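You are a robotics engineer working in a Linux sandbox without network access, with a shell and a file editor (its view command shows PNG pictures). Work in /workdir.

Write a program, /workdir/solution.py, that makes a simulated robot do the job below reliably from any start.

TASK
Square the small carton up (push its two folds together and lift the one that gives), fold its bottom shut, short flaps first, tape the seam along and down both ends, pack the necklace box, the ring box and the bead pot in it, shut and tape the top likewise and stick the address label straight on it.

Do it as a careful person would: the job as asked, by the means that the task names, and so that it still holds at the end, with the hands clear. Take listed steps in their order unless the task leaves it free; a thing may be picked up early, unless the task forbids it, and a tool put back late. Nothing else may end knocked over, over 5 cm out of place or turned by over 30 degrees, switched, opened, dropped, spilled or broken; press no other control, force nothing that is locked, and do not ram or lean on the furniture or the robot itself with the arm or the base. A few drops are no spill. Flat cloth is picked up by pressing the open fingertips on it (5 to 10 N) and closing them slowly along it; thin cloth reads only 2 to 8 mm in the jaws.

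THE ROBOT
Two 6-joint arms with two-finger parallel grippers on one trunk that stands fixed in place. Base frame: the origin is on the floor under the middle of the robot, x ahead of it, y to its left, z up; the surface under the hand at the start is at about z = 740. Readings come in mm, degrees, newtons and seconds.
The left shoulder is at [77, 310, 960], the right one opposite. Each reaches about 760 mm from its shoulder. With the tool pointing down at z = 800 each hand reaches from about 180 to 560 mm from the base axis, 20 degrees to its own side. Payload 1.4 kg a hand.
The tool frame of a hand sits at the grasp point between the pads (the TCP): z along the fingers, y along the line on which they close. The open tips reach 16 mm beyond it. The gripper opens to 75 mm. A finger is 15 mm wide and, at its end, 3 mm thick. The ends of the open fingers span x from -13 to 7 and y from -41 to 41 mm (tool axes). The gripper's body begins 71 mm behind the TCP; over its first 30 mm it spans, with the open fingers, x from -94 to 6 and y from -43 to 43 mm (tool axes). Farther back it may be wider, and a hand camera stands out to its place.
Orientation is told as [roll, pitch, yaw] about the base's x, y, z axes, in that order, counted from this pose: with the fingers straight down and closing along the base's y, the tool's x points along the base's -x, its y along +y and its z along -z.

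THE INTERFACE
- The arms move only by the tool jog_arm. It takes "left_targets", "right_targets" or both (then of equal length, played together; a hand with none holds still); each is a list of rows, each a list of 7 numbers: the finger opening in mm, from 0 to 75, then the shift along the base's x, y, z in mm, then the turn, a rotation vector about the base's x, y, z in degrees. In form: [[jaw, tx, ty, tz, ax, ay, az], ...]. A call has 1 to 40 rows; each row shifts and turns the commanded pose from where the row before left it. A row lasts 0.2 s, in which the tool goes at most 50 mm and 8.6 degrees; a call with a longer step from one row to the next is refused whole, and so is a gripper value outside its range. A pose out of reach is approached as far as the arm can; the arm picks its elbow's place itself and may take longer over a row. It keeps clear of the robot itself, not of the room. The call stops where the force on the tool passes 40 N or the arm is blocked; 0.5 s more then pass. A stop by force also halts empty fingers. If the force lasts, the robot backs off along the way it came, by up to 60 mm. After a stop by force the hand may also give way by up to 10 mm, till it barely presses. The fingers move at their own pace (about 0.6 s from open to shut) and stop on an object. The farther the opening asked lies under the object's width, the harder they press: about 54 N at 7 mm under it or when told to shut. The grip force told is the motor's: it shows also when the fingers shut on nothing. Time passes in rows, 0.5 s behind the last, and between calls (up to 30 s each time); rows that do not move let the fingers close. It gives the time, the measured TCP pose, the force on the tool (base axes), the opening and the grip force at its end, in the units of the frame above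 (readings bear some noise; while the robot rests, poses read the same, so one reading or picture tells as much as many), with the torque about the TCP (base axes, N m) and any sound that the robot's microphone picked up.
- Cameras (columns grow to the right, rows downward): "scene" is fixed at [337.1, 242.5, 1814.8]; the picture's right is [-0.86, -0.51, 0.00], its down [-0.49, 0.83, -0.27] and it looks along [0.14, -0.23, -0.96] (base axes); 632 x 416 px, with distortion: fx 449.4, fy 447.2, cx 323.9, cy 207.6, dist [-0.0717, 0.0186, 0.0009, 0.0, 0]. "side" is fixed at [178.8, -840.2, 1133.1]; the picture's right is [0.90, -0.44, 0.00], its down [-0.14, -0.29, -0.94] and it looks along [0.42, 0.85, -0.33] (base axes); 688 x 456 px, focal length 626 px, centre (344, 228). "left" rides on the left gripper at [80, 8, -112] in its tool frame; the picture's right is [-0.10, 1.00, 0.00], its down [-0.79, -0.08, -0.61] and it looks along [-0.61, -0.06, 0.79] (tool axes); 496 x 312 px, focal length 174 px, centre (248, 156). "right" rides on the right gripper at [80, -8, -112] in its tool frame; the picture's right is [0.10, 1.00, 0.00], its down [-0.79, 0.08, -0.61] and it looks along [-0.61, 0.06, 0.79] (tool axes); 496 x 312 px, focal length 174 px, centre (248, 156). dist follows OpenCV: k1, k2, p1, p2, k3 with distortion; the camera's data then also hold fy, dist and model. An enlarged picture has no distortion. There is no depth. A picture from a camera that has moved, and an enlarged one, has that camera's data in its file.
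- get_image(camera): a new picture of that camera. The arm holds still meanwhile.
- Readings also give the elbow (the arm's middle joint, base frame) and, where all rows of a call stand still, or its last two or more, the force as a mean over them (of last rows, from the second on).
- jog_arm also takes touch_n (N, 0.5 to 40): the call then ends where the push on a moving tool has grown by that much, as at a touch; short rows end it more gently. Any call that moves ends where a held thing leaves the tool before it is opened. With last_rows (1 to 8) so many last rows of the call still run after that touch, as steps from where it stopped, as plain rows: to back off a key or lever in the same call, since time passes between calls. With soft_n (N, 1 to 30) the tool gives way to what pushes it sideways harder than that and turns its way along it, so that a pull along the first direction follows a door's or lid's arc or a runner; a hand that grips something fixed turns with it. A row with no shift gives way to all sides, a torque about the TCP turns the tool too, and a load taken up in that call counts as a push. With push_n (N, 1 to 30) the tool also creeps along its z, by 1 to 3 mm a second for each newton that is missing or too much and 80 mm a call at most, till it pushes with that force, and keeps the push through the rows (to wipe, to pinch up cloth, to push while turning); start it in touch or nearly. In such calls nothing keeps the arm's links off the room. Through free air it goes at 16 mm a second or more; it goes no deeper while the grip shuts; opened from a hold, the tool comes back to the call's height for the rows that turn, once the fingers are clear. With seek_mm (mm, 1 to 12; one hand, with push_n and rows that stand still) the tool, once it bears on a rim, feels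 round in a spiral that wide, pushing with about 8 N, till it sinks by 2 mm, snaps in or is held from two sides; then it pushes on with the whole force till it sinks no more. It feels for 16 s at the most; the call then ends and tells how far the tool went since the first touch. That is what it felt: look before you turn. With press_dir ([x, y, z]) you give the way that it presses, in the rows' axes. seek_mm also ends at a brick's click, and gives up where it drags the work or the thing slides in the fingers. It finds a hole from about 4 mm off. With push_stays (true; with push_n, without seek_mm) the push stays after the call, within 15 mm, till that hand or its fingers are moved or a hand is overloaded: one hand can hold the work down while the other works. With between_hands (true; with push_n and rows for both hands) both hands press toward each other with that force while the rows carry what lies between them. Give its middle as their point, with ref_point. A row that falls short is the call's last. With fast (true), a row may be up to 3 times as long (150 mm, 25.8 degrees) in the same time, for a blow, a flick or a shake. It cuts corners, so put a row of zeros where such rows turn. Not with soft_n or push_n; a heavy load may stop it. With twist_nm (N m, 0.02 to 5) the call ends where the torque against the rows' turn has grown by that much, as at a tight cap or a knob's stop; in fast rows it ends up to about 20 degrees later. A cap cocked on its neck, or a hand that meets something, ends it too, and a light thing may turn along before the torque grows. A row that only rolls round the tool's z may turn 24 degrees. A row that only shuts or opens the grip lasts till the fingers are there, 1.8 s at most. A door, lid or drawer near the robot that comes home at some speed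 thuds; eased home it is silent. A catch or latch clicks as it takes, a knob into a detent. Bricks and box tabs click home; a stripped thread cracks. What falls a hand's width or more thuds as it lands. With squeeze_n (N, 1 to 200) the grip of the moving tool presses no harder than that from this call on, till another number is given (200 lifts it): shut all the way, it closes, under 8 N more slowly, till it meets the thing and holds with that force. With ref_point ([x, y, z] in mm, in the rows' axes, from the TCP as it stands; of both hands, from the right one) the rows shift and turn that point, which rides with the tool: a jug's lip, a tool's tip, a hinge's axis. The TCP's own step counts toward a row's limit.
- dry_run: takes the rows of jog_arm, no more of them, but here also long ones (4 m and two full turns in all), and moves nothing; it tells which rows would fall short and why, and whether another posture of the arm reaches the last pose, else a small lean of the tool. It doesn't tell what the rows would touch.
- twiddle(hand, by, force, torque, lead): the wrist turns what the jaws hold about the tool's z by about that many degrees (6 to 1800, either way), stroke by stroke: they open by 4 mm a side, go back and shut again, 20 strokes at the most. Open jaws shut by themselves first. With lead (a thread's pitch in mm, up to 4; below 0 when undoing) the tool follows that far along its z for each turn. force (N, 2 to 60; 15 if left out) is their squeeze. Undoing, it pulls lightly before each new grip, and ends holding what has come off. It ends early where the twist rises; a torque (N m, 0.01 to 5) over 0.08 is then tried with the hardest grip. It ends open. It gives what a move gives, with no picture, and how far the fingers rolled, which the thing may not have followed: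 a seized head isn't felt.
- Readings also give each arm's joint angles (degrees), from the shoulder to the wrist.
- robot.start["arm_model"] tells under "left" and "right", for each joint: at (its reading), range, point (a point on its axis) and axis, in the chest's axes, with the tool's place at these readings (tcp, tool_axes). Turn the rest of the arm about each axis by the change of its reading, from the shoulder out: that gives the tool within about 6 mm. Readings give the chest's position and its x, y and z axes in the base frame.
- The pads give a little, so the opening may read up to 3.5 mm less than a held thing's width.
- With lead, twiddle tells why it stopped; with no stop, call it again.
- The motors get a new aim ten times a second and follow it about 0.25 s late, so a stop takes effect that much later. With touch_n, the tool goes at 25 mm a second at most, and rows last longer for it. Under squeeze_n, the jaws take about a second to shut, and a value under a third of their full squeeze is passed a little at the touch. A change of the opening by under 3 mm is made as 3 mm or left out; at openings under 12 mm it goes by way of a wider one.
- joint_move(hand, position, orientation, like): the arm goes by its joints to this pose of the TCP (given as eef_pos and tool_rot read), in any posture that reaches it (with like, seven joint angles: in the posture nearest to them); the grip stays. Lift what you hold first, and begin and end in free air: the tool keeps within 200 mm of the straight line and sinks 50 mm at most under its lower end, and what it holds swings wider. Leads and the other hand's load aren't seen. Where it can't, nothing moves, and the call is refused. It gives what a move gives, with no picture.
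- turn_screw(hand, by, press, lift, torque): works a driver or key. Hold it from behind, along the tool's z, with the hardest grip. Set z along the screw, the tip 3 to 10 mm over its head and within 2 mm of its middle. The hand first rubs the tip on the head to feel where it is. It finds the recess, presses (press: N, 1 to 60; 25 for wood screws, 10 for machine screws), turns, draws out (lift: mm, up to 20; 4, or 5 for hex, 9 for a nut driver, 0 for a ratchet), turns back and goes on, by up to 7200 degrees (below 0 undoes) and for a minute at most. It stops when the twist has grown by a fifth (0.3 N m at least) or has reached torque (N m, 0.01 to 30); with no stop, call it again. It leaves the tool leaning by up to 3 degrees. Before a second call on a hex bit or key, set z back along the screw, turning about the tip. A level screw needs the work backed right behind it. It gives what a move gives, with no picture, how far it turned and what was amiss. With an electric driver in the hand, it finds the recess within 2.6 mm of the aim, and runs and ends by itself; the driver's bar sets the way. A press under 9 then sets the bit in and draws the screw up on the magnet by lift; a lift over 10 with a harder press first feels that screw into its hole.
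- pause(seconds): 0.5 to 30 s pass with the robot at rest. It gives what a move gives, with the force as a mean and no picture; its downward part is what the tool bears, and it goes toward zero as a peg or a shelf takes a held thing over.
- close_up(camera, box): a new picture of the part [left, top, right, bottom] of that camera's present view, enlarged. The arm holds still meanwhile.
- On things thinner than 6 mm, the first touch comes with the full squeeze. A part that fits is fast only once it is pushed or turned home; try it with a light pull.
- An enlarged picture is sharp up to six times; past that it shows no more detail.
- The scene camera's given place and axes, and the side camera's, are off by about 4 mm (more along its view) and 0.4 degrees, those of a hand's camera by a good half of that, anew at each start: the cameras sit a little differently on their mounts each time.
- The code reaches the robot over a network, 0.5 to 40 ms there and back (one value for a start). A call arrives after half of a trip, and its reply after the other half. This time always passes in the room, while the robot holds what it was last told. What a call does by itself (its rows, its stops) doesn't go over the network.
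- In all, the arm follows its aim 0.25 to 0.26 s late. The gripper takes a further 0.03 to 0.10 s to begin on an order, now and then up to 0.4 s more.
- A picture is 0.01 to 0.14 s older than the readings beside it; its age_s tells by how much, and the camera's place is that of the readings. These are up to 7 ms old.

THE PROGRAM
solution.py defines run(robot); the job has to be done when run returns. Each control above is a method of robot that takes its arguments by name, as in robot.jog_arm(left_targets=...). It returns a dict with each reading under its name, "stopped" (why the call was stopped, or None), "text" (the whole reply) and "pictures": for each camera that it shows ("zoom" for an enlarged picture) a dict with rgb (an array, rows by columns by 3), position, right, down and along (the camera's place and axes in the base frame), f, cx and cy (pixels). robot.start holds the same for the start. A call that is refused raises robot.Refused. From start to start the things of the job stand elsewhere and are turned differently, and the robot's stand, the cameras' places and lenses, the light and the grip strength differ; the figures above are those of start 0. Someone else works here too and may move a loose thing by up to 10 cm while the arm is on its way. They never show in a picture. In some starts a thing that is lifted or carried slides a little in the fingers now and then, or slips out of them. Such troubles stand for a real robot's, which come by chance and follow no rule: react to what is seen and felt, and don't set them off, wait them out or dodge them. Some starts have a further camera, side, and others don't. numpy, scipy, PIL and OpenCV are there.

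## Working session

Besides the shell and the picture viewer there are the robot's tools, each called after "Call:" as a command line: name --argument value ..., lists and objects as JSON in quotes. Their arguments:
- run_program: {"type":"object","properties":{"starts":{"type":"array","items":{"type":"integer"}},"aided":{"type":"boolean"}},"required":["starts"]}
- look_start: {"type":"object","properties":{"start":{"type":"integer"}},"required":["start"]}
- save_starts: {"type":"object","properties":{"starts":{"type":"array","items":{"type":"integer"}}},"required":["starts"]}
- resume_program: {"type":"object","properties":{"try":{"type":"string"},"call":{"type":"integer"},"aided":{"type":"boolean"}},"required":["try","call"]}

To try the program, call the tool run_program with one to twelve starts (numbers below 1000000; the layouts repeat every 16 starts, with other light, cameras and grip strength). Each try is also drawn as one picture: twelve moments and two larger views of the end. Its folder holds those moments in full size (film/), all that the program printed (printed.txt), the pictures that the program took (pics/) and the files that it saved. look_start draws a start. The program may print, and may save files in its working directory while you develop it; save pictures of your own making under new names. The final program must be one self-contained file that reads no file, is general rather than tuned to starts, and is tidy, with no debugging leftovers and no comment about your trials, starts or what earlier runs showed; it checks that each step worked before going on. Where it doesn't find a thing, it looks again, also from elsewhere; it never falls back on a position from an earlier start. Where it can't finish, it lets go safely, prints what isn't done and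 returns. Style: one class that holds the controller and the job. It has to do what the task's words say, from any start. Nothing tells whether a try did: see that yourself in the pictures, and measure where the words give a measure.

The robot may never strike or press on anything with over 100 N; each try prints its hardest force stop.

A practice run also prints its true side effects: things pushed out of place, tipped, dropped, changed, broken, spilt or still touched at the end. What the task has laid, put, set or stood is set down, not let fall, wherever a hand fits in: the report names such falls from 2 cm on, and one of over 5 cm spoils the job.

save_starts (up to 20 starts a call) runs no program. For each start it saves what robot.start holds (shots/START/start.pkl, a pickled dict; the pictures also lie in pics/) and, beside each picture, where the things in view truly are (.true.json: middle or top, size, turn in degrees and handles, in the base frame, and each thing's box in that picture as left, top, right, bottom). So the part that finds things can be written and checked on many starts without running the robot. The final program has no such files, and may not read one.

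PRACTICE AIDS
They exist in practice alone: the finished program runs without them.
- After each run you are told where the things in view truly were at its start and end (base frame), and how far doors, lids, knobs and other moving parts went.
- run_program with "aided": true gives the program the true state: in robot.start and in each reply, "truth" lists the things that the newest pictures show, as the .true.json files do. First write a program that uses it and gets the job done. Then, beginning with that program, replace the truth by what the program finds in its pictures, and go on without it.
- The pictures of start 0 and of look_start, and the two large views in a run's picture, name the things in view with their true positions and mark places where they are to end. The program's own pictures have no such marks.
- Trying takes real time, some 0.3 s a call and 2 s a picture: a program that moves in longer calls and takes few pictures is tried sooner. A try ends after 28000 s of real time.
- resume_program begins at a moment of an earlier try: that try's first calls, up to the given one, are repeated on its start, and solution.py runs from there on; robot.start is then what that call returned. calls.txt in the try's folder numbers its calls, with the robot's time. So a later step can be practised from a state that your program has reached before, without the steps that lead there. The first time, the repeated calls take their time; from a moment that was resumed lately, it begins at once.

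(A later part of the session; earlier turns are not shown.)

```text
truly, at the start (base frame, mm): necklace box middle [497.0, 101.0, 753.0], turned 110.0 degrees; small carton inside top [394.0, -122.0, 813.0], turned -90.0 degrees; ring box middle [560.0, 265.0, 758.0], turned 19.0 degrees; bead pot middle [370.0, 194.0, 767.0], turned -110.0 degrees; address label middle [660.0, 131.0, 815.0], turned -120.0 degrees; small carton left bottom flap middle [356.0, -91.0, 748.0], turned to 0.0 degrees (shut 90.0, open 0.0); small carton front bottom flap middle [352.0, -122.0, 742.0], turned to 0.0 degrees (shut 90.0, open 0.0); small carton back bottom flap middle [351.0, -261.0, 751.0], turned to 0.0 degrees (shut 90.0, open 0.0); small carton left wall middle [439.0, -92.0, 748.0], turned to 2.0 degrees (shut 90.0, open 0.0); small carton right bottom flap middle [355.0, -292.0, 744.0], turned to -0.0 degrees (shut 90.0, open 0.0); small carton back wall middle [437.0, -262.0, 751.0], turned to 178.0 degrees (shut 90.0, open 0.0); small carton right wall middle [437.0, -293.0, 744.0], turned to 2.0 degrees (shut 90.0, open 0.0); small carton left top flap middle [521.0, -93.0, 748.0], turned to 0.0 degrees (shut 90.0, open 0.0); small carton front top flap middle [525.0, -123.0, 742.0], turned to 0.0 degrees (shut 90.0, open 0.0); small carton back top flap middle [524.0, -263.0, 751.0], turned to 0.0 degrees (shut 90.0, open 0.0); small carton right top flap middle [519.0, -293.0, 744.0], turned to -0.0 degrees (shut 90.0, open 0.0)
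truly, at the end (base frame, mm): necklace box middle [501.0, 146.0, 753.0], turned 155.0 degrees; small carton inside top [440.0, -101.0, 906.0], turned -38.0 degrees; ring box middle [560.0, 265.0, 758.0], turned 19.0 degrees; bead pot middle [370.0, 194.0, 767.0], turned -110.0 degrees; address label middle [660.0, 131.0, 815.0], turned -120.0 degrees; small carton front bottom flap middle [410.0, -139.0, 939.0], turned to 41.0 degrees (shut 90.0, open 0.0); red tape gun middle [532.0, -775.0, 782.0], turned 82.0 degrees
truly, parts that move: small carton left bottom flap turns from 90 (shut) to 0 (open) degrees: 0 at the start, 0 to 136.3 on the way, 87.1 at the end; small carton front bottom flap turns from 90 (shut) to 0 (open) degrees: 0 at the start, -1.2 to 83.1 on the way, 41 at the end; small carton back bottom flap turns from 90 (shut) to 0 (open) degrees: 0 at the start, -22.3 to 82.9 on the way, 32.7 at the end; small carton left wall turns from 90 (shut) to 0 (open) degrees: 2 at the start, 2 to 135 on the way, 88.8 at the end; small carton right bottom flap turns from 90 (shut) to 0 (open) degrees: -0 at the start, -0 to 130.3 on the way, 86.3 at the end; small carton back wall turns from 90 (shut) to 0 (open) degrees: 178 at the start, 45 to 178 on the way, 91.2 at the end; small carton right wall turns from 90 (shut) to 0 (open) degrees: 2 at the start, 2 to 135 on the way, 88.8 at the end; small carton left top flap turns from 90 (shut) to 0 (open) degrees: 0 at the start, 0 to 0 on the way, 0 at the end
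trouble: an arm was stopped (stopped in row 14 (right hand): the held thing left the tool; the commanded pose is now the measured one)
trouble: the tape gun isn't found
trouble: the tape gun isn't found
trouble: the tape gun isn't found
trouble: the tape gun isn't found
Not done: find the tape gun, and all that follows it.

start 83: the program ran to its end; ended at 561 s after 267 calls; force stops 0; side effects: none; picture: runs/137_start83/film.png
truly, at the start (base frame, mm): small carton middle [449.0, -176.0, 742.0], turned 13.0 degrees; necklace box middle [453.0, 86.0, 753.0], turned -86.0 degrees; small carton inside top [459.0, -220.0, 813.0], turned 13.0 degrees; ring box middle [375.0, 43.0, 758.0], turned -52.0 degrees; bead pot middle [376.0, 126.0, 767.0], turned 144.0 degrees; address label middle [629.0, 96.0, 815.0], turned -112.0 degrees; small carton left wall middle [420.0, -183.0, 748.0], turned to 2.0 degrees (shut 90.0, open 0.0); small carton left bottom flap middle [438.0, -263.0, 748.0], turned to 0.0 degrees (shut 90.0, open 0.0); small carton left top flap middle [401.0, -103.0, 748.0], turned to 0.0 degrees (shut 90.0, open 0.0); small carton front bottom flap middle [468.0, -260.0, 742.0], turned to 0.0 degrees (shut 90.0, open 0.0); small carton front top flap middle [429.0, -92.0, 742.0], turned to 0.0 degrees (shut 90.0, open 0.0); small carton back wall middle [585.0, -145.0, 751.0], turned to 178.0 degrees (shut 90.0, open 0.0); small carton back bottom flap middle [605.0, -229.0, 751.0], turned to 0.0 degrees (shut 90.0, open 0.0); small carton back top flap middle [566.0, -61.0, 751.0], turned to 0.0 degrees (shut 90.0, open 0.0); small carton right bottom flap middle [633.0, -218.0, 744.0], turned to -0.0 degrees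 (shut 90.0, open 0.0); small carton right top flap middle [596.0, -58.0, 744.0], turned to -0.0 degrees (shut 90.0, open 0.0)
truly, at the end (base frame, mm): small carton middle [333.0, -101.0, 861.0], turned -53.0 degrees; necklace box middle [465.0, 182.0, 753.0], turned -87.0 degrees; small carton inside top [391.0, -57.0, 906.0], turned -53.0 degrees; ring box middle [367.0, 222.0, 758.0], turned -8.0 degrees; bead pot middle [376.0, 126.0, 767.0], turned 144.0 degrees; address label middle [629.0, 96.0, 815.0], turned -112.0 degrees
truly, parts that move: small carton left wall turns from 90 (shut) to 0 (open) degrees: 2 at the start, 2 to 135 on the way, 89.1 at the end; small carton left bottom flap turns from 90 (shut) to 0 (open) degrees: 0 at the start, 0 to 136.6 on the way, 86.7 at the end; small carton left top flap turns from 90 (shut) to 0 (open) degrees: 0 at the start, 0 to 0.4 on the way, 0.3 at the end; small carton front bottom flap turns from 90 (shut) to 0 (open) degrees: 0 at the start, 0 to 83.4 on the way, 40.7 at the end; small carton front top flap turns from 90 (shut) to 0 (open) degrees: 0 at the start, -0.2 to 1.9 on the way, 0.5 at the end; small carton back wall turns from 90 (shut) to 0 (open) degrees: 178 at the start, 45 to 178 on the way, 90.9 at the end; small carton back bottom flap turns from 90 (shut) to 0 (open) degrees: 0 at the start, -18.8 to 83 on the way, 32.9 at the end; small carton back top flap turns from 90 (shut) to 0 (open) degrees: 0 at the start, 0 to 1.7 on the way, 0.7 at the end
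trouble: an arm was stopped (stopped in row 34 (right hand): the held thing left the tool; the commanded pose is now the measured one)
trouble: the tape gun is out of reach
trouble: the tape gun is out of reach
trouble: the tape gun is out of reach
Not done: lay the tape gun ready, and all that follows it.

start 84: the program ran to its end; ended at 1363 s after 471 calls; force stops 0; side effects: none; picture: runs/137_start84/film.png
truly, at the start (base frame, mm): small carton middle [475.0, -249.0, 742.0], turned 0.0 degrees; necklace box middle [431.0, 43.0, 753.0], turned 179.0 degrees; small carton inside top [475.0, -293.0, 813.0], turned 0.0 degrees; ring box middle [463.0, -61.0, 758.0], turned 178.0 degrees; bead pot middle [521.0, 140.0, 767.0], turned 166.0 degrees; address label middle [617.0, 81.0, 815.0], turned -78.0 degrees; small carton left wall middle [445.0, -249.0, 748.0], turned to 2.0 degrees (shut 90.0, open 0.0); small carton left top flap middle [445.0, -166.0, 748.0], turned to 0.0 degrees (shut 90.0, open 0.0); small carton left bottom flap middle [444.0, -331.0, 748.0], turned to 0.0 degrees (shut 90.0, open 0.0); small carton front top flap middle [475.0, -162.0, 742.0], turned to 0.0 degrees (shut 90.0, open 0.0); small carton front bottom flap middle [475.0, -335.0, 742.0], turned to 0.0 degrees (shut 90.0, open 0.0); small carton back wall middle [615.0, -249.0, 751.0], turned to 178.0 degrees (shut 90.0, open 0.0); small carton back top flap middle [615.0, -163.0, 751.0], turned to 0.0 degrees (shut 90.0, open 0.0); small carton back bottom flap middle [614.0, -335.0, 751.0], turned to 0.0 degrees (shut 90.0, open 0.0); small carton right top flap middle [645.0, -166.0, 744.0], turned to -0.0 degrees (shut 90.0, open 0.0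); red tape gun middle [499.0, -513.0, 769.0], turned 5.0 degrees
truly, at the end (base frame, mm): small carton middle [532.0, -146.0, 792.0], turned -56.0 degrees; necklace box middle [499.0, -163.0, 760.0], turned 127.0 degrees; small carton inside top [472.0, -186.0, 748.0], turned -56.0 degrees; ring box middle [479.0, -235.0, 765.0], turned 123.0 degrees; bead pot middle [521.0, 140.0, 767.0], turned 166.0 degrees; address label middle [617.0, 81.0, 815.0], turned -78.0 degrees; small carton back top flap middle [414.0, -227.0, 879.0], turned to 0.9 degrees (shut 90.0, open 0.0); red tape gun middle [504.0, -566.0, 769.0], turned 29.0 degrees; small carton back wall middle [413.0, -228.0, 792.0], turned to 90.6 degrees (shut 90.0, open 0.0); small carton right top flap middle [530.0, -271.0, 875.0], turned to -0.0 degrees (shut 90.0, open 0.0)
truly, parts that move: small carton left wall turns from 90 (shut) to 0 (open) degrees: 2 at the start, 2 to 135 on the way, 89.4 at the end; small carton left top flap turns from 90 (shut) to 0 (open) degrees: 0 at the start, -1.3 to 0.4 on the way, -1.3 at the end; small carton left bottom flap turns from 90 (shut) to 0 (open) degrees: 0 at the start, 0 to 135.6 on the way, 89.9 at the end; small carton front top flap turns from 90 (shut) to 0 (open) degrees: 0 at the start, -20 to 2.7 on the way, -5.4 at the end; small carton front bottom flap turns from 90 (shut) to 0 (open) degrees: 0 at the start, -0.8 to 90.3 on the way, 90.2 at the end; small carton back wall turns from 90 (shut) to 0 (open) degrees: 178 at the start, 45 to 178 on the way, 90.6 at the end; small carton back top flap turns from 90 (shut) to 0 (open) degrees: 0 at the start, 0 to 1.2 on the way, 0.9 at the end; small carton back bottom flap turns from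 90 (shut) to 0 (open) degrees: 0 at the start, -22.3 to 90.3 on the way, 90.2 at the end
trouble: the ring box can't be gripped
trouble: the bead pot can't be gripped
trouble: the bead pot can't be gripped
trouble: the bead pot can't be gripped
trouble: the bead pot can't be gripped
Not done: pack the bead pot, and all that follows it.

start 85: the program ran to its end; ended at 1215 s after 551 calls; force stops 0; side effects: none; picture: runs/137_start85/film.png
truly, at the start (base frame, mm): small carton middle [419.0, -54.0, 742.0], turned -90.0 degrees; necklace box middle [346.0, 379.0, 753.0], turned -2.0 degrees; small carton inside top [374.0, -54.0, 813.0], turned -90.0 degrees; ring box middle [310.0, 113.0, 758.0], turned -62.0 degrees; bead pot middle [350.0, 215.0, 767.0], turned -30.0 degrees; address label middle [458.0, 208.0, 815.0], turned -103.0 degrees; small carton left bottom flap middle [336.0, -24.0, 748.0], turned to 0.0 degrees (shut 90.0, open 0.0); small carton front bottom flap middle [333.0, -54.0, 742.0], turned to 0.0 degrees (shut 90.0, open 0.0); label feeder middle [495.0, 199.0, 777.0], turned -103.0 degrees; small carton left wall middle [419.0, -24.0, 748.0], turned to 2.0 degrees (shut 90.0, open 0.0); small carton back bottom flap middle [333.0, -194.0, 751.0], turned to 0.0 degrees (shut 90.0, open 0.0); small carton right bottom flap middle [337.0, -224.0, 744.0], turned to -0.0 degrees (shut 90.0, open 0.0); small carton back wall middle [419.0, -194.0, 751.0], turned to 178.0 degrees (shut 90.0, open 0.0); small carton left top flap middle [501.0, -24.0, 748.0], turned to 0.0 degrees (shut 90.0, open 0.0); small carton front top flap middle [505.0, -54.0, 742.0], turned to 0.0 degrees (shut 90.0, open 0.0);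 small carton right wall middle [419.0, -224.0, 744.0], turned to 2.0 degrees (shut 90.0, open 0.0)
truly, at the end (base frame, mm): small carton middle [492.0, -52.0, 792.0], turned -37.0 degrees; necklace box middle [467.0, -79.0, 760.0], turned -33.0 degrees; small carton inside top [449.0, -110.0, 748.0], turned -37.0 degrees; ring box middle [467.0, -150.0, 765.0], turned -125.0 degrees; bead pot middle [423.0, -123.0, 773.0], turned -17.0 degrees; address label middle [468.0, -78.0, 845.0], turned -126.0 degrees; red tape gun middle [443.0, -415.0, 769.0], turned 5.0 degrees
truly, parts that move: small carton left bottom flap turns from 90 (shut) to 0 (open) degrees: 0 at the start, 0 to 137.6 on the way, 89.7 at the end; small carton front bottom flap turns from 90 (shut) to 0 (open) degrees: 0 at the start, -0.3 to 90.3 on the way, 90 at the end; small carton left wall turns from 90 (shut) to 0 (open) degrees: 2 at the start, 2 to 135 on the way, 89.5 at the end; small carton back bottom flap turns from 90 (shut) to 0 (open) degrees: 0 at the start, -18 to 90.3 on the way, 90 at the end; small carton right bottom flap turns from 90 (shut) to 0 (open) degrees: -0 at the start, -0 to 134.7 on the way, 89.7 at the end; small carton back wall turns from 90 (shut) to 0 (open) degrees: 178 at the start, 45 to 178 on the way, 90.5 at the end; small carton left top flap turns from 90 (shut) to 0 (open) degrees: 0 at the start, -1.5 to 132.7 on the way, 89.9 at the end; small carton front top flap turns from 90 (shut) to 0 (open) degrees: 0 at the start, -18.3 to 90.3 on the way, 90.3 at the end
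The carton is packed, taped and labelled.

start 86: the program ran to its end; ended at 719 s after 355 calls; force stops 0; side effects: none; picture: runs/137_start86/film.png
truly, at the start (base frame, mm): small carton middle [381.0, -57.0, 742.0], turned -58.0 degrees; necklace box middle [415.0, 233.0, 753.0], turned 32.0 degrees; small carton inside top [343.0, -80.0, 813.0], turned -58.0 degrees; ring box middle [595.0, 11.0, 758.0], turned -173.0 degrees; bead pot middle [393.0, 112.0, 767.0], turned 92.0 degrees; address label middle [535.0, 241.0, 815.0], turned -88.0 degrees; small carton left bottom flap middle [295.0, -74.0, 748.0], turned to 0.0 degrees (shut 90.0, open 0.0); small carton front bottom flap middle [307.0, -102.0, 742.0], turned to 0.0 degrees (shut 90.0, open 0.0); small carton left wall middle [365.0, -31.0, 748.0], turned to 2.0 degrees (shut 90.0, open 0.0); small carton back bottom flap middle [380.0, -221.0, 751.0], turned to 0.0 degrees (shut 90.0, open 0.0); small carton back wall middle [454.0, -176.0, 751.0], turned to 178.0 degrees (shut 90.0, open 0.0); small carton right bottom flap middle [400.0, -245.0, 744.0], turned to -0.0 degrees (shut 90.0, open 0.0); small carton left top flap middle [435.0, 12.0, 748.0], turned to 0.0 degrees (shut 90.0, open 0.0); small carton front top flap middle [454.0, -11.0, 742.0], turned to 0.0 degrees (shut 90.0, open 0.0); small carton right wall middle [470.0, -202.0, 744.0], turned to 2.0 degrees (shut 90.0, open 0.0); small carton back top flap middle [528.0, -131.0, 751.0], turned to 0.0 degrees (shut 90.0, open 0.0)
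truly, at the end (base frame, mm): small carton middle [395.0, -168.0, 861.0], turned -38.0 degrees; necklace box middle [415.0, 233.0, 753.0], turned 32.0 degrees; small carton inside top [440.0, -112.0, 906.0], turned -38.0 degrees; ring box middle [540.0, 114.0, 758.0], turned -173.0 degrees; bead pot middle [346.0, 118.0, 767.0], turned 93.0 degrees; address label middle [535.0, 241.0, 815.0], turned -88.0 degrees; red tape gun middle [508.0, -561.0, 767.0], turned 97.0 degrees; small carton front bottom flap middle [409.0, -150.0, 939.0], turned to 40.8 degrees (shut 90.0, open 0.0)
truly, parts that move: small carton left bottom flap turns from 90 (shut) to 0 (open) degrees: 0 at the start, 0 to 135.9 on the way, 87 at the end; small carton front bottom flap turns from 90 (shut) to 0 (open) degrees: 0 at the start, -0.9 to 82.8 on the way, 40.8 at the end; small carton left wall turns from 90 (shut) to 0 (open) degrees: 2 at the start, 2 to 135 on the way, 88.8 at the end; small carton back bottom flap turns from 90 (shut) to 0 (open) degrees: 0 at the start, -22 to 82.8 on the way, 33 at the end; small carton back wall turns from 90 (shut) to 0 (open) degrees: 178 at the start, 45 to 178 on the way, 91.2 at the end; small carton right bottom flap turns from 90 (shut) to 0 (open) degrees: -0 at the start, -0 to 134.4 on the way, 86.3 at the end; small carton left top flap turns from 90 (shut) to 0 (open) degrees: 0 at the start, 0 to 0 on the way, 0 at the end; small carton front top flap turns from 90 (shut) to 0 (open) degrees: 0 at the start, 0 to 1.6 on the way, 0.1 at the end
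trouble: an arm was stopped (stopped in row 23 (right hand): the held thing left the tool; the commanded pose is now the measured one)
trouble: the tape gun isn't found
trouble: the tape gun isn't found
trouble: the tape gun is out of reach
trouble: the tape gun is out of reach
trouble: the tape gun is out of reach
Not done: lay the tape gun ready, and all that follows it.

start 87: the program ran to its end; ended at 1425 s after 619 calls; force stops 0; side effects: none; picture: runs/137_start87/film.png
truly, at the start (base frame, mm): small carton middle [447.0, -38.0, 742.0], turned 1.0 degrees; necklace box middle [479.0, 248.0, 753.0], turned 75.0 degrees; small carton inside top [447.0, -83.0, 813.0], turned 1.0 degrees; ring box middle [379.0, 146.0, 758.0], turned -175.0 degrees; bead pot middle [358.0, 219.0, 767.0], turned -178.0 degrees; address label middle [604.0, 238.0, 815.0], turned -122.0 degrees; small carton left bottom flap middle [418.0, -121.0, 748.0], turned to 0.0 degrees (shut 90.0, open 0.0); small carton left wall middle [416.0, -39.0, 748.0], turned to 2.0 degrees (shut 90.0, open 0.0); small carton front bottom flap middle [448.0, -124.0, 742.0], turned to 0.0 degrees (shut 90.0, open 0.0); small carton left top flap middle [415.0, 44.0, 748.0], turned to 0.0 degrees (shut 90.0, open 0.0); small carton front top flap middle [445.0, 48.0, 742.0], turned to 0.0 degrees (shut 90.0, open 0.0); small carton back bottom flap middle [588.0, -122.0, 751.0], turned to 0.0 degrees (shut 90.0, open 0.0); small carton back wall middle [586.0, -36.0, 751.0], turned to 178.0 degrees (shut 90.0, open 0.0); small carton back top flap middle [585.0, 51.0, 751.0], turned to 0.0 degrees (shut 90.0, open 0.0); small carton right top flap middle [615.0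, 47.0, 744.0], turned to -0.0 degrees (shut 90.0, open 0.0); label feeder middle [636.0, 217.0, 777.0], turned -122.0 degrees
truly, at the end (base frame, mm): small carton middle [479.0, -55.0, 792.0], turned -36.0 degrees; necklace box middle [452.0, -84.0, 760.0], turned -35.0 degrees; small carton inside top [437.0, -113.0, 748.0], turned -36.0 degrees; ring box middle [453.0, -157.0, 765.0], turned 146.0 degrees; bead pot middle [412.0, -128.0, 773.0], turned -169.0 degrees; address label middle [457.0, -85.0, 845.0], turned -126.0 degrees; red tape gun middle [491.0, -467.0, 769.0], turned 6.0 degrees
truly, parts that move: small carton left bottom flap turns from 90 (shut) to 0 (open) degrees: 0 at the start, 0 to 135.5 on the way, 89.7 at the end; small carton left wall turns from 90 (shut) to 0 (open) degrees: 2 at the start, 2 to 135 on the way, 89.2 at the end; small carton front bottom flap turns from 90 (shut) to 0 (open) degrees: 0 at the start, -0.6 to 90.3 on the way, 90 at the end; small carton left top flap turns from 90 (shut) to 0 (open) degrees: 0 at the start, -1.5 to 132.2 on the way, 89.8 at the end; small carton front top flap turns from 90 (shut) to 0 (open) degrees: 0 at the start, -23.2 to 90 on the way, 90 at the end; small carton back bottom flap turns from 90 (shut) to 0 (open) degrees: 0 at the start, -22.1 to 90.3 on the way, 90 at the end; small carton back wall turns from 90 (shut) to 0 (open) degrees: 178 at the start, 45 to 178 on the way, 90.8 at the end; small carton back top flap turns from 90 (shut) to 0 (open) degrees: 0 at the start, -0.2 to 90.4 on the way, 90.2 at the end
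The carton is packed, taped and labelled.

start 88: the program ran to its end; ended at 1443 s after 654 calls; force stops 0; side effects: none; picture: runs/137_start88/film.png
truly, at the start (base frame, mm): small carton middle [475.0, -180.0, 742.0], turned -90.0 degrees; necklace box middle [443.0, 192.0, 753.0], turned -17.0 degrees; small carton inside top [430.0, -180.0, 813.0], turned -90.0 degrees; ring box middle [603.0, -40.0, 758.0], turned 40.0 degrees; bead pot middle [419.0, 3.0, 767.0], turned -1.0 degrees; address label middle [588.0, 80.0, 815.0], turned -90.0 degrees; small carton left bottom flap middle [393.0, -150.0, 748.0], turned to 0.0 degrees (shut 90.0, open 0.0); small carton front bottom flap middle [389.0, -180.0, 742.0], turned to 0.0 degrees (shut 90.0, open 0.0); small carton left wall middle [475.0, -150.0, 748.0], turned to 2.0 degrees (shut 90.0, open 0.0); small carton back bottom flap middle [389.0, -320.0, 751.0], turned to 0.0 degrees (shut 90.0, open 0.0); small carton right bottom flap middle [392.0, -350.0, 744.0], turned to -0.0 degrees (shut 90.0, open 0.0); small carton back wall middle [475.0, -320.0, 751.0], turned to 178.0 degrees (shut 90.0, open 0.0); small carton left top flap middle [557.0, -150.0, 748.0], turned to 0.0 degrees (shut 90.0, open 0.0); small carton right wall middle [475.0, -350.0, 744.0], turned to 2.0 degrees (shut 90.0, open 0.0); small carton front top flap middle [561.0, -180.0, 742.0], turned to 0.0 degrees (shut 90.0, open 0.0); small carton back top flap middle [561.0, -320.0, 751.0], turned to 0.0 degrees (shut 90.0, open 0.0)
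truly, at the end (base frame, mm): small carton middle [482.0, -47.0, 792.0], turned -37.0 degrees; necklace box middle [457.0, -72.0, 760.0], turned -36.0 degrees; small carton inside top [439.0, -104.0, 748.0], turned -37.0 degrees; ring box middle [459.0, -146.0, 765.0], turned -37.0 degrees; bead pot middle [413.0, -119.0, 773.0], turned 163.0 degrees; address label middle [459.0, -76.0, 845.0], turned -129.0 degrees; red tape gun middle [492.0, -569.0, 769.0], turned 5.0 degrees
truly, parts that move: small carton left bottom flap turns from 90 (shut) to 0 (open) degrees: 0 at the start, 0 to 137 on the way, 89.7 at the end; small carton front bottom flap turns from 90 (shut) to 0 (open) degrees: 0 at the start, -1.3 to 90.3 on the way, 90 at the end; small carton left wall turns from 90 (shut) to 0 (open) degrees: 2 at the start, 2 to 135 on the way, 89.8 at the end; small carton back bottom flap turns from 90 (shut) to 0 (open) degrees: 0 at the start, -15.6 to 90.3 on the way, 90 at the end; small carton right bottom flap turns from 90 (shut) to 0 (open) degrees: -0 at the start, -0 to 126.6 on the way, 89.7 at the end; small carton back wall turns from 90 (shut) to 0 (open) degrees: 178 at the start, 45 to 178 on the way, 90.2 at the end; small carton left top flap turns from 90 (shut) to 0 (open) degrees: 0 at the start, -1.5 to 132.6 on the way, 90 at the end; small carton right wall turns from 90 (shut) to 0 (open) degrees: 2 at the start, 2 to 135 on the way, 89.8 at the end
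trouble: the tape doesn't cover the seam and both ends
The carton is packed, taped and labelled.

start 89: the program ran to its end; ended at 88 s after 52 calls; force stops 1, the hardest at 40 N; side effects: order gun is still touched; picture: runs/137_start89/film.png
truly, at the start (base frame, mm): small carton middle [432.0, -261.0, 742.0], turned -61.0 degrees; necklace box middle [372.0, 102.0, 753.0], turned 171.0 degrees; small carton inside top [393.0, -283.0, 813.0], turned -61.0 degrees; ring box middle [407.0, -34.0, 758.0], turned -20.0 degrees; bead pot middle [523.0, -90.0, 767.0], turned 96.0 degrees; address label middle [583.0, 46.0, 815.0], turned -111.0 degrees; small carton left bottom flap middle [345.0, -275.0, 748.0], turned to 0.0 degrees (shut 90.0, open 0.0); small carton front bottom flap middle [356.0, -303.0, 742.0], turned to 0.0 degrees (shut 90.0, open 0.0); small carton left wall middle [417.0, -235.0, 748.0], turned to 2.0 degrees (shut 90.0, open 0.0); small carton left top flap middle [489.0, -195.0, 748.0], turned to 0.0 degrees (shut 90.0, open 0.0); small carton front top flap middle [507.0, -219.0, 742.0], turned to 0.0 degrees (shut 90.0, open 0.0); small carton back bottom flap middle [424.0, -425.0, 751.0], turned to 0.0 degrees (shut 90.0, open 0.0); small carton back wall middle [500.0, -383.0, 751.0], turned to 178.0 degrees (shut 90.0, open 0.0); small carton right bottom flap middle [442.0, -450.0, 744.0], turned to -0.0 degrees (shut 90.0, open 0.0); small carton right wall middle [514.0, -410.0, 744.0], turned to 2.0 degrees (shut 90.0, open 0.0); small carton back top flap middle [575.0, -341.0, 751.0], turned to 0.0 degrees (shut 90.0, open 0.0)
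truly, at the end (base frame, mm): necklace box middle [372.0, 102.0, 753.0], turned 171.0 degrees; small carton inside top [393.0, -283.0, 813.0], turned -61.0 degrees; ring box middle [407.0, -34.0, 758.0], turned -20.0 degrees; bead pot middle [523.0, -90.0, 767.0], turned 96.0 degrees; address label middle [583.0, 46.0, 815.0], turned -111.0 degrees; red tape gun middle [450.0, -613.0, 769.0], turned 6.0 degrees; small carton right bottom flap middle [442.0, -450.0, 744.0], turned to -0.0 degrees (shut 90.0, open 0.0); small carton back bottom flap middle [424.0, -425.0, 751.0], turned to 0.0 degrees (shut 90.0, open 0.0); small carton right wall middle [514.0, -410.0, 744.0], turned to 2.0 degrees (shut 90.0, open 0.0); small carton back wall middle [500.0, -383.0, 751.0], turned to 178.0 degrees (shut 90.0, open 0.0); small carton front bottom flap middle [356.0, -303.0, 742.0], turned to 0.0 degrees (shut 90.0, open 0.0); small carton back top flap middle [575.0, -341.0, 751.0], turned to 0.0 degrees (shut 90.0, open 0.0); small carton left bottom flap middle [345.0, -275.0, 748.0], turned to 0.0 degrees (shut 90.0, open 0.0); small carton left wall middle [417.0, -235.0, 748.0], turned to 2.0 degrees (shut 90.0, open 0.0); small carton front top flap middle [507.0, -219.0, 742.0], turned to 0.0 degrees (shut 90.0, open 0.0); small carton left top flap middle [489.0, -195.0, 748.0], turned to 0.0 degrees (shut 90.0, open 0.0)
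truly, parts that move: small carton left bottom flap turns from 90 (shut) to 0 (open) degrees: 0 at the start, 0 to 0 on the way, 0 at the end; small carton front bottom flap turns from 90 (shut) to 0 (open) degrees: 0 at the start, 0 to 0 on the way, 0 at the end; small carton left wall turns from 90 (shut) to 0 (open) degrees: 2 at the start, 2 to 2 on the way, 2 at the end; small carton left top flap turns from 90 (shut) to 0 (open) degrees: 0 at the start, 0 to 0 on the way, 0 at the end; small carton front top flap turns from 90 (shut) to 0 (open) degrees: 0 at the start, 0 to 0 on the way, 0 at the end; small carton back bottom flap turns from 90 (shut) to 0 (open) degrees: 0 at the start, 0 to 0 on the way, 0 at the end; small carton back wall turns from 90 (shut) to 0 (open) degrees: 178 at the start, 178 to 178 on the way, 178 at the end; small carton right bottom flap turns from 90 (shut) to 0 (open) degrees: -0 at the start, -0 to -0 on the way, -0 at the end
trouble: an arm was stopped (stopped in row 1 (right hand): the force on the tool passed its limit at 40 N (the readings are from after the stop); the commanded pose is now the measured one)
trouble: an arm was stopped (stopped in row 2 (right hand): the held thing left the tool; the commanded pose is now the measured one)
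trouble: no free path for the right arm
trouble: no free path for the right arm
trouble: no free path for the right arm
Not done: lay the tape gun ready, and all that follows it.

start 90: the program ran to its end; ended at 437 s after 199 calls; force stops 0; side effects: none; picture: runs/137_start90/film.png
truly, at the start (base frame, mm): small carton middle [475.0, -180.0, 742.0], turned -90.0 degrees; necklace box middle [601.0, -38.0, 753.0], turned 9.0 degrees; small carton inside top [430.0, -180.0, 813.0], turned -90.0 degrees; ring box middle [441.0, 187.0, 758.0], turned -140.0 degrees; bead pot middle [342.0, 143.0, 767.0], turned -43.0 degrees; address label middle [588.0, 80.0, 815.0], turned -90.0 degrees; small carton front bottom flap middle [389.0, -180.0, 742.0], turned to 0.0 degrees (shut 90.0, open 0.0); small carton left bottom flap middle [393.0, -150.0, 748.0], turned to 0.0 degrees (shut 90.0, open 0.0); small carton back bottom flap middle [389.0, -320.0, 751.0], turned to 0.0 degrees (shut 90.0, open 0.0); small carton right bottom flap middle [392.0, -350.0, 744.0], turned to -0.0 degrees (shut 90.0, open 0.0); small carton left wall middle [475.0, -150.0, 748.0], turned to 2.0 degrees (shut 90.0, open 0.0); small carton back wall middle [475.0, -320.0, 751.0], turned to 178.0 degrees (shut 90.0, open 0.0); small carton right wall middle [475.0, -350.0, 744.0], turned to 2.0 degrees (shut 90.0, open 0.0); small carton left top flap middle [557.0, -150.0, 748.0], turned to 0.0 degrees (shut 90.0, open 0.0); small carton front top flap middle [561.0, -180.0, 742.0], turned to 0.0 degrees (shut 90.0, open 0.0); small carton back top flap middle [561.0, -320.0, 751.0], turned to 0.0 degrees (shut 90.0, open 0.0)
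truly, at the end (base frame, mm): small carton middle [403.0, -158.0, 861.0], turned -36.0 degrees; necklace box middle [362.0, 263.0, 753.0], turned 53.0 degrees; small carton inside top [445.0, -100.0, 906.0], turned -36.0 degrees; ring box middle [441.0, 187.0, 758.0], turned -140.0 degrees; bead pot middle [342.0, 143.0, 767.0], turned -43.0 degrees; address label middle [588.0, 80.0, 815.0], turned -90.0 degrees; red tape gun middle [498.0, -563.0, 769.0], turned 5.0 degrees; small carton front bottom flap middle [417.0, -139.0, 939.0], turned to 40.8 degrees (shut 90.0, open 0.0)
truly, parts that move: small carton front bottom flap turns from 90 (shut) to 0 (open) degrees: 0 at the start, 0 to 83.1 on the way, 40.8 at the end; small carton left bottom flap turns from 90 (shut) to 0 (open) degrees: 0 at the start, 0 to 136.6 on the way, 86.3 at the end; small carton back bottom flap turns from 90 (shut) to 0 (open) degrees: 0 at the start, -20.6 to 83.4 on the way, 33.1 at the end; small carton right bottom flap turns from 90 (shut) to 0 (open) degrees: -0 at the start, -0 to 123 on the way, 85.4 at the end; small carton left wall turns from 90 (shut) to 0 (open) degrees: 2 at the start, 2 to 135 on the way, 89.4 at the end; small carton back wall turns from 90 (shut) to 0 (open) degrees: 178 at the start, 45 to 178 on the way, 90.6 at the end; small carton right wall turns from 90 (shut) to 0 (open) degrees: 2 at the start, 2 to 135 on the way, 89.4 at the end; small carton left top flap turns from 90 (shut) to 0 (open) degrees: 0 at the start, 0 to 0 on the way, -0 at the end
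trouble: the tape gun has been moved
trouble: the tape gun is out of reach
trouble: the tape gun is out of reach
trouble: the tape gun is out of reach
trouble: the tape gun is out of reach
Not done: lay the tape gun ready, and all that follows it.
```

```bash
cd /workdir; for s in 79 80 89 90; do echo "=== $s"; grep -vE "t#|^confirm [0-9]{1,2}$" runs/137_start$s/log.txt | cut -c1-210 | head -60; done
```

```text
=== 79
STEP #0 0s find all things
STEP #43 79s lay the tape gun ready
seen tape gun [ 499.2 -458.     5.9] 0.05
seen tape gun [ 496.6 -460.6    5.5] 0.04
STEP #58 100s square the carton up
seen bead pot [318.7  67.9  -6.3   0. ] 0.16
seen bead pot [315.8  44.6 -97.9  90. ] 0.28
seen bead pot [316.1  68.2  78.8   0. ] 0.11
seen bead pot [317.6  68.7  76.3   0. ] 0.19
seen bead pot [317.3  51.7  74.9   0. ] 0.33
seen bead pot [316.4  67.3  79.5   0. ] 0.13
seen bead pot [317.6  67.4  81.4   0. ] 0.17
seen bead pot [316.7  47.6  81.1   0. ] 0.3
seen bead pot [315.7  67.3  85.8   0. ] 0.12
TROUBLE #82 the bead pot can't be gripped ['square_up:1176', 'make_room:1161', 'clear_away:1072', 'shift:1023', 'pick:997']
STEP #88 150s square the carton up
seen bead pot [316.3  40.8  86.3  90. ] 0.32
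seen bead pot [316.7  65.8  85.8   0. ] 0.11
seen bead pot [317.4  68.1  75.8   0. ] 0.18
seen bead pot [317.5  46.5  72.4   0. ] 0.3
seen bead pot [316.3  66.9  85.1   0. ] 0.13
seen bead pot [317.5  67.   73.7   0. ] 0.19
seen bead pot [317.4  47.5  82.    0. ] 0.3
seen bead pot [316.4  66.9  88.1   0. ] 0.13
TROUBLE #108 the bead pot can't be gripped ['square_up:1176', 'make_room:1161', 'clear_away:1072', 'shift:1023', 'pick:997']
STEP #114 194s square the carton up
seen bead pot [318.   66.2  90.3   0. ] 0.19
seen bead pot [317.8  47.   81.1   0. ] 0.31
seen bead pot [317.   67.5  75.2   0. ] 0.13
seen bead pot [317.5  67.   87.1   0. ] 0.19
seen bead pot [317.1  47.2  81.2   0. ] 0.31
seen bead pot [316.2  66.8  73.4   0. ] 0.13
seen bead pot [317.8  67.7  83.    0. ] 0.17
seen bead pot [317.5  39.   89.2  90. ] 0.3
seen bead pot [315.3  67.  102.4   0. ] 0.06
TROUBLE #138 the bead pot can't be gripped ['square_up:1176', 'make_room:1161', 'clear_away:1072', 'shift:1023', 'pick:997']
STEP #144 242s square the carton up
seen bead pot [316.2  51.2  81.2   0. ] 0.35
seen bead pot [315.1  67.8  92.9   0. ] 0.13
seen bead pot [316.6  52.2  88.2   0. ] 0.34
seen bead pot [316.8  66.8  77.5   0. ] 0.13
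seen bead pot [318.   46.8  84.2   0. ] 0.32
seen bead pot [316.1  67.1  82.3   0. ] 0.13
seen bead pot [316.8  68.2  90.9   0. ] 0.17
seen bead pot [318.   46.1  75.8   0. ] 0.31
TROUBLE #166 the bead pot can't be gripped ['square_up:1176', 'make_room:1161', 'clear_away:1072', 'shift:1023', 'pick:997']
moved bead pot [319.2  65.3  90.2   0. ] 0.12
STEP #173 289s square the carton up
END cpu 72.35
=== 80
STEP #0 0s find all things
STEP #45 81s lay the tape gun ready
TROUBLE #45 the tape gun is out of reach ['move_gun:1595', 'lift_gun:1552', 'plan:1593']
STEP #50 89s lay the tape gun ready
TROUBLE #50 the tape gun is out of reach ['move_gun:1595', 'lift_gun:1552', 'plan:1593']
STEP #55 97s lay the tape gun ready
TROUBLE #55 the tape gun is out of reach ['move_gun:1595', 'lift_gun:1552', 'plan:1593']
STEP #60 105s lay the tape gun ready
TROUBLE #60 the tape gun is out of reach ['move_gun:1595', 'lift_gun:1552', 'plan:1593']
STEP #65 113s lay the tape gun ready
END cpu 15.92
=== 89
STEP #0 0s find all things
STEP #43 79s lay the tape gun ready
seen tape gun [ 451.  -608.2    5.9] 0.06
seen tape gun [ 453.  -608.1    5.6] 0.06
   !#51 stopped in row 1 (right hand): the force on the tool passed its limit at 40 N (the readings are from after the stop); the commanded pose is now the measured one
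TROUBLE #51 an arm was stopped (stopped in row 1 (right hand): the force on the tool passed its limit at 40 N (the readings are from after the stop); the commanded pose is now the measured one) ['move_gun:1595'
   !#52 stopped in row 2 (right hand): the held thing left the tool; the commanded pose is now the measured one
TROUBLE #52 an arm was stopped (stopped in row 2 (right hand): the held thing left the tool; the commanded pose is now the measured one) ['back_off:1871', 'go:548', 'move:1944', 'move:545', 'play:571']
TROUBLE #52 no free path for the right arm ['review:1856', 'park:685', 'travel:667']
TROUBLE #52 no free path for the right arm ['review:1856', 'park:685', 'travel:667']
TROUBLE #52 no free path for the right arm ['park:685', 'travel:667']
END cpu 85.89
=== 90
STEP #0 0s find all things
STEP #44 85s square the carton up
seen necklace box [600.3 -45.8   8.    0. ] 0.05
seen necklace box [602.3 -44.8   8.2   0. ] 0.06
flat 337.16
span 23 320.93
   m#76 0.01 [ 471 -177  -72   90   19    0    0    0    0    0]  wall None bot None None None None top None None None None
STEP #77 154s stand the carton with its bottom up
pinch (27, 60, 30) 6
   m#87 0.06 [ 466 -172  -53    0  -22    0    0    0   -3    0]  wall None bot None None None None top None None None None
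STEP #88 182s fold the bottom's right flap
   m#97 0.05 [ 487 -195  -56    0   -1    0   70    0   -3    0]  wall None bot None None None None top None None None None
STEP #98 214s slide the carton to where it can fold the bottom's left flap
   m#108 0.05 [ 465 -179  -56    0   -3    0   70    0   -3    0]  wall None bot None None None None top None None None None
STEP #109 247s fold the bottom's left flap
   m#118 0.06 [ 458 -160  -55    0    0   70   70    0   -3    0]  wall None bot None None None None top None None None None
STEP #119 279s fold the bottom's far flap
bend (0, 4.5) 2.6 [-3.6  0.4  0.7] [ 0.1  0.6 -0.1]
bend (30, 5, 0.15) 2.6 [-3.3  0.3  0.6] [-0.1  1.3  0.1]
bend (45, 5) 2.6 [-3.2  0.3  0.1] [-0.   1.   0.2]
bend (84, 4.5) 2.6 [-2.7  0.3 -2. ] [-0.   0.7 -0.2]
   m#137 0.04 [ 458 -161  -55    0   -2   85   85    0   38    0]  wall None bot None None None None top None None None None
STEP #138 318s fold the bottom's near flap
bend (30, 5, 0.15) 2.6 [-3.1  0.2 -3.5] [ 1.1 -0.5 -0.6]
bend (45, 5) 2.6 [-2.7  0.6 -3.9] [ 1.  -0.5 -0.6]
bend (84, 4.5) 2.6 [-4.1  0.5 -3.2] [ 0.8 -0.8 -0.5]
   m#151 0.05 [ 458 -162  -55    0    1   85   85   38   38    0]  wall None bot None None None None top None None None None
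STEP #152 345s slide the carton to where it can tape the bottom
   m#162 0.05 [ 444 -109  -36    0    2   85   85   38   38    0]  wall None bot None None None None top None None None None
STEP #163 379s tape the bottom
seen tape gun [ 549.9 -531.1 -132. ] 0.1
TROUBLE #165 the tape gun has been moved ['tape:1670', 'take_gun:1604', 'lift_gun:1552', 'plan:1601']
   m#171 0.05 [ 444 -109  -36    0    2   85   85   38   38    0]  wall None bot None None None None top None None None None
STEP #172 397s lay the tape gun ready
seen tape gun [ 527.8 -600.1 -282.5] 0.01
TROUBLE #174 the tape gun is out of reach ['move_gun:1595', 'lift_gun:1552', 'plan:1593']
   m#180 0.05 [ 444 -109  -36    0    2   85   85   38   38    0]  wall None bot None None None None top None None None None
moved tape gun [ 516.8 -596.6 -298. ] 0.03
STEP #181 413s lay the tape gun ready
TROUBLE #181 the tape gun is out of reach ['move_gun:1595', 'lift_gun:1552', 'plan:1593']
   m#186 0.05 [ 444 -109  -36    0    2   85   85   38   38    0]  wall None bot None None None None top None None None None
STEP #187 421s lay the tape gun ready
TROUBLE #187 the tape gun is out of reach ['move_gun:1595', 'lift_gun:1552', 'plan:1593']
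   m#192 0.05 [ 444 -109  -36    0    1   85   85   38   38    0]  wall None bot None None None None top None None None None
STEP #193 429s lay the tape gun ready
TROUBLE #193 the tape gun is out of reach ['move_gun:1595', 'lift_gun:1552', 'plan:1593']
   m#198 0.05 [ 444 -109  -36    0    1   85   85   38   38    0]  wall None bot None None None None top None None None None
STEP #199 437s lay the tape gun ready
END cpu 37.78
```

```bash
cd /workdir; for s in 82 83 86; do echo "=== $s"; grep -vE "^confirm [0-9]{1,2}$" runs/137_start$s/log.txt | awk '/tape the bottom/{f=1} f' | cut -c1-230 | head -32; done; echo == 84;  awk '/pack the ring/{f=1} f' runs/137_start84/log.txt | cut -c1-150 | head -50
```

```text
=== 82
STEP #156 328s slide the carton to where it can tape the bottom
   m#166 0.04 [ 442 -109  -37    0   -3   85   85   38   38    0]  wall None bot None None None None top None None None None
STEP #167 360s tape the bottom
seen tape gun [ 550.8 -571.7   31. ] 0.02
seen tape gun [ 550.2 -572.8   30.8] 0.02
   !#177 stopped in row 14 (right hand): the held thing left the tool; the commanded pose is now the measured one
TROUBLE #177 an arm was stopped (stopped in row 14 (right hand): the held thing left the tool; the commanded pose is now the measured one) ['tape:1671', 'tape_seam:1632', 'approach:676', 'travel:661', 'go:548', 'move:1944', 'move:
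   m#184 0.04 [ 442 -109  -37    0   -3   85   85   38   38    0]  wall None bot None None None None top None None None None
STEP #185 386s find the tape gun
TROUBLE #220 the tape gun isn't found ['recover:1512', 'hunt:837']
   m#226 0.04 [ 443 -109  -37    0   -4   85   85   38   38    0]  wall None bot None None None None top None None None None
STEP #227 460s find the tape gun
TROUBLE #261 the tape gun isn't found ['recover:1512', 'hunt:837']
   m#267 0.04 [ 442 -109  -37    0   -3   85   85   38   38    0]  wall None bot None None None None top None None None None
STEP #268 533s find the tape gun
TROUBLE #302 the tape gun isn't found ['recover:1512', 'hunt:837']
   m#308 0.04 [ 443 -109  -37    0   -4   85   85   38   38    0]  wall None bot None None None None top None None None None
STEP #309 607s find the tape gun
TROUBLE #343 the tape gun isn't found ['recover:1512', 'hunt:837']
   m#349 0.04 [ 443 -109  -37    0   -3   85   85   38   38    0]  wall None bot None None None None top None None None None
STEP #350 680s find the tape gun
END cpu 59.48
=== 83
STEP #218 470s slide the carton to where it can tape the bottom
   m#228 0.07 [ 442 -106  -36    0    1   85   85   38   38    0]  wall None bot None None None None top None None None None
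STEP #229 503s tape the bottom
seen tape gun [ 496.2 -565.    30.9] 0.03
seen tape gun [ 495.2 -566.2   30.8] 0.02
   !#238 heard: thud
   !#238 stopped in row 34 (right hand): the held thing left the tool; the commanded pose is now the measured one
TROUBLE #238 an arm was stopped (stopped in row 34 (right hand): the held thing left the tool; the commanded pose is now the measured one) ['tape:1671', 'tape_seam:1632', 'approach:676', 'travel:661', 'go:548', 'move:1944', 'move:
   m#245 0.08 [390 -59 -53   0   0  85  85  38  38   0]  wall None bot None None None None top None None None None
STEP #246 535s find the tape gun
   m#248 0.08 [390 -59 -53   0  -1  85  85  38  38   0]  wall None bot None None None None top None None None None
STEP #249 535s lay the tape gun ready
TROUBLE #249 the tape gun is out of reach ['move_gun:1595', 'lift_gun:1552', 'plan:1593']
   m#254 0.08 [390 -59 -53   0  -1  85  85  38  38   0]  wall None bot None None None None top None None None None
STEP #255 544s lay the tape gun ready
TROUBLE #255 the tape gun is out of reach ['move_gun:1595', 'lift_gun:1552', 'plan:1593']
   m#260 0.08 [390 -60 -53   0  -3  85  85  38  38   0]  wall None bot None None None None top None None None None
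STEP #261 552s lay the tape gun ready
TROUBLE #261 the tape gun is out of reach ['move_gun:1595', 'lift_gun:1552', 'plan:1593']
   m#266 0.08 [390 -59 -53   0  -2  85  85  38  38   0]  wall None bot None None None None top None None None None
STEP #267 561s lay the tape gun ready
END cpu 40.97
=== 86
STEP #191 422s slide the carton to where it can tape the bottom
confirm 164
   m#201 0.07 [ 440 -111  -39    0   -1   85   85   38   38    0]  wall None bot None None None None top None None None None
STEP #202 455s tape the bottom
seen tape gun [ 446.1 -558.7   20.3] 0.03
seen tape gun [ 446.1 -558.5   20.3] 0.02
   !#211 heard: thud
   !#211 stopped in row 23 (right hand): the held thing left the tool; the commanded pose is now the measured one
TROUBLE #211 an arm was stopped (stopped in row 23 (right hand): the held thing left the tool; the commanded pose is now the measured one) ['tape:1671', 'tape_seam:1632', 'approach:676', 'travel:661', 'go:548', 'move:1944', 'move:
   m#218 0.07 [ 440 -111  -39    0   -2   85   85   38   38    0]  wall None bot None None None None top None None None None
STEP #219 484s find the tape gun
TROUBLE #254 the tape gun isn't found ['recover:1512', 'hunt:837']
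   m#260 0.07 [ 440 -110  -38    0    0   85   85   38   38    0]  wall None bot None None None None top None None None None
STEP #261 558s find the tape gun
TROUBLE #295 the tape gun isn't found ['recover:1512', 'hunt:837']
   m#301 0.07 [ 439 -111  -39    0    2   85   85   38   38    0]  wall None bot None None None None top None None None None
STEP #302 631s find the tape gun
   m#336 0.07 [ 440 -110  -39    0    0   85   85   38   38    0]  wall None bot None None None None top None None None None
STEP #337 694s lay the tape gun ready
TROUBLE #337 the tape gun is out of reach ['move_gun:1595', 'lift_gun:1552', 'plan:1593']
   m#342 0.07 [ 440 -110  -38    0    0   85   85   38   38    0]  wall None bot None None None None top None None None None
STEP #343 702s lay the tape gun ready
TROUBLE #343 the tape gun is out of reach ['move_gun:1595', 'lift_gun:1552', 'plan:1593']
   m#348 0.06 [ 439 -110  -38    0    0   85   85   38   38    0]  wall None bot None None None None top None None None None
STEP #349 710s lay the tape gun ready
TROUBLE #349 the tape gun is out of reach ['move_gun:1595', 'lift_gun:1552', 'plan:1593']
   m#354 0.06 [ 439 -110  -38    0    1   85   85   38   38    0]  wall None bot None None None None top None None None None
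STEP #355 718s lay the tape gun ready
END cpu 67.59
== 84
STEP #374 822s pack the ring box
seen ring box [356.5 144.1  -1.6   0. ] 0.1
seen ring box [357.  144.1  -1.5   0. ] 0.07
confirm 0
down 25 [0.8 2.5 3.3]
inside ring box [ 43.5 -26.5   0.1] 0.0 0.11
   m#394 0.08 [ 480 -187  -57    0    2    0    0    0   -3   90]  wall None bot None None None None top None None None None
STEP #395 860s pack the bead pot
seen bead pot [523.  143.9   3.4   0. ] 0.26
seen bead pot [525.  138.7   0.1   0. ] 0.14
seen bead pot [523.6 142.9  -1.2   0. ] 0.27
seen bead pot [525.5 138.9 -10.    0. ] 0.14
seen bead pot [522.9 143.3   0.4   0. ] 0.26
seen bead pot [524.6 138.   -0.2   0. ] 0.16
TROUBLE #407 the bead pot can't be gripped ['pack:1456', 'shift:1023', 'pick:997']
   m#413 0.08 [ 480 -187  -57    0    2    0    0    0   -3   90]  wall None bot None None None None top None None None None
STEP #414 987s pack the bead pot
seen bead pot [524.5 144.7   0.    0. ] 0.25
seen bead pot [525.4 139.2   1.2   0. ] 0.16
seen bead pot [523.7 143.7   2.9   0. ] 0.27
seen bead pot [524.5 138.3  10.1   0. ] 0.14
seen bead pot [523.2 143.   -1.4   0. ] 0.26
seen bead pot [525.5 138.4   6.1   0. ] 0.13
TROUBLE #426 the bead pot can't be gripped ['pack:1456', 'shift:1023', 'pick:997']
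   m#432 0.07 [ 480 -187  -57    0    1    0    0    0   -3   90]  wall None bot None None None None top None None None None
STEP #433 1115s pack the bead pot
seen bead pot [523.2 145.2 -10.    0. ] 0.27
seen bead pot [525.6 139.1   4.7   0. ] 0.14
seen bead pot [523.9 144.1  -1.3   0. ] 0.25
seen bead pot [525.1 138.7   1.8   0. ] 0.16
seen bead pot [522.7 143.3 -13.5   0. ] 0.26
seen bead pot [525.6 138.4   0.    0. ] 0.13
TROUBLE #445 the bead pot can't be gripped ['pack:1456', 'shift:1023', 'pick:997']
   m#451 0.08 [ 480 -187  -57    0    1    0    0    0   -3   90]  wall None bot None None None None top None None None None
STEP #452 1242s pack the bead pot
seen bead pot [523.  144.8  -8.3   0. ] 0.26
seen bead pot [525.3 137.9   7.6   0. ] 0.15
seen bead pot [523.1 144.8 -17.2   0. ] 0.26
seen bead pot [525.4 139.   -1.    0. ] 0.14
seen bead pot [523.1 143.2  -0.3   0. ] 0.27
seen bead pot [525.6 139.1  -8.    0. ] 0.14
TROUBLE #464 the bead pot can't be gripped ['pack:1456', 'shift:1023', 'pick:997']
   m#470 0.08 [ 480 -187  -57    0    2    0    0    0   -3   90]  wall None bot None None None None top None None None None
STEP #471 1363s pack the bead pot
END cpu 368.79
```

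```bash
cd /workdir; ls runs/137_start79/pics | sed -n '25,40p' | tr '\n' ' '; echo; grep -n get_image runs/137_start79/calls.txt | sed -n '17,24p'; ls runs/137_start90/pics | tail -32 | tr '\n' ' '; sed -n '44,53p' runs/137_start89/calls.txt | cut -c1-250; cat tools/mont.py
```

```text
025_left.json 025_left.png 028_zoom.json 028_zoom.png 031_right.json 031_right.png 033_right.json 033_right.png 036_right.json 036_right.png 038_right.json 038_right.png 041_right.json 041_right.png 043_right.json 043_right.png 
45:45 82.2 s get_image
48:48 84.4 s get_image
60:60 109.7 s get_image
64:64 114.7 s get_image
66:66 116.7 s get_image
68:68 118.9 s get_image
72:72 123.3 s get_image
74:74 125.9 s get_image
184_zoom.json 184_zoom.png 187_zoom.json 187_zoom.png 195_zoom.json 195_zoom.png 196_zoom.json 196_zoom.png 199_right.json 199_right.png 205_zoom.json 205_zoom.png 206_zoom.json 206_zoom.png 208_right.json 208_right.png 215_zoom.json 215_zoom.png 216_zoom.json 216_zoom.png 221_zoom.json 221_zoom.png 222_zoom.json 222_zoom.png 228_zoom.json 228_zoom.png 229_zoom.json 229_zoom.png 234_zoom.json 234_zoom.png 235_zoom.json 235_zoom.png 44 81.1 s jog_arm
45 81.1 s get_image
46 82.3 s jog_arm
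47 83.2 s jog_arm
48 84.2 s jog_arm
49 84.2 s get_image
50 85.6 s jog_arm
51 86.5 s jog_arm
52 87.8 s jog_arm
import sys, cv2, numpy as np
def mont(files, out, cols=2, scale=1.0, labels=None):
    ims=[cv2.imread(f) if isinstance(f,str) else f for f in files]
    ims=[cv2.resize(i,None,fx=scale,fy=scale,interpolation=cv2.INTER_CUBIC if scale>1 else cv2.INTER_AREA) for i in ims]
    h=max(i.shape[0] for i in ims); w=max(i.shape[1] for i in ims)
    rows=(len(ims)+cols-1)//cols
    M=np.zeros((rows*h,cols*w,3),np.uint8)
    for k,i in enumerate(ims):
        r,c=divmod(k,cols); M[r*h:r*h+i.shape[0],c*w:c*w+i.shape[1]]=i
        lab=labels[k] if labels else ('/'.join(files[k].split('/')[-3:]) if isinstance(files[k],str) else str(k))
        cv2.putText(M,lab,(c*w+3,r*h+12),0,0.4,(0,255,255),1)
    cv2.imwrite(out,M)
if __name__=='__main__':
    mont(sys.argv[4:],sys.argv[1],int(sys.argv[2]),float(sys.argv[3]))
```

```bash
cd /workdir; ls runs/137_start79/pics/*.png | sed -n '24,34p' | tr '\n' ' '; echo; ls runs/137_start84/pics/*.png | tail -8 | tr '\n' ' '; head -3 runs/137_start84/calls.txt; cat runs/137_start79/pics/043_right.json | head -c 600
```

```text
runs/137_start79/pics/051_right.png runs/137_start79/pics/052_zoom.png runs/137_start79/pics/054_zoom.png runs/137_start79/pics/056_right.png runs/137_start79/pics/060_right.png runs/137_start79/pics/072_zoom.png runs/137_start79/pics/076_left.png runs/137_start79/pics/080_left.png runs/137_start79/pics/083_left.png runs/137_start79/pics/085_left.png runs/137_start79/pics/090_left.png 
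runs/137_start84/pics/510_left.png runs/137_start84/pics/512_left.png runs/137_start84/pics/514_left.png runs/137_start84/pics/517_left.png runs/137_start84/pics/519_left.png runs/137_start84/pics/521_left.png runs/137_start84/pics/527_zoom.png runs/137_start84/pics/528_zoom.png 1 2.6 s jog_arm
2 3.4 s joint_move
3 5.8 s jog_arm
{"position": [197.1, -88.7, 914.0], "right": [0.6515, 0.4671, 0.5978], "down": [-0.2355, -0.6245, 0.7447], "along": [0.7211, -0.626, -0.2969], "f": 173.8, "cx": 248.0, "cy": 156.0, "age_s": 0.117}
```

```bash
cd /workdir; A=runs/137_start79/pics; B=runs/137_start84/pics; python3 tools/mont.py view/a.png 3 1.0 $A/076_left.png $A/080_left.png $A/083_left.png $B/517_left.png $B/519_left.png $(ls runs/137_start90/pics/*_right.png | tail -2) runs/137_start80/pics/$(ls runs/137_start80/pics | grep zoom.png | tail -1)  $(ls runs/137_start89/pics/*_right.png | tail -1)
```

```text
(no output)
```

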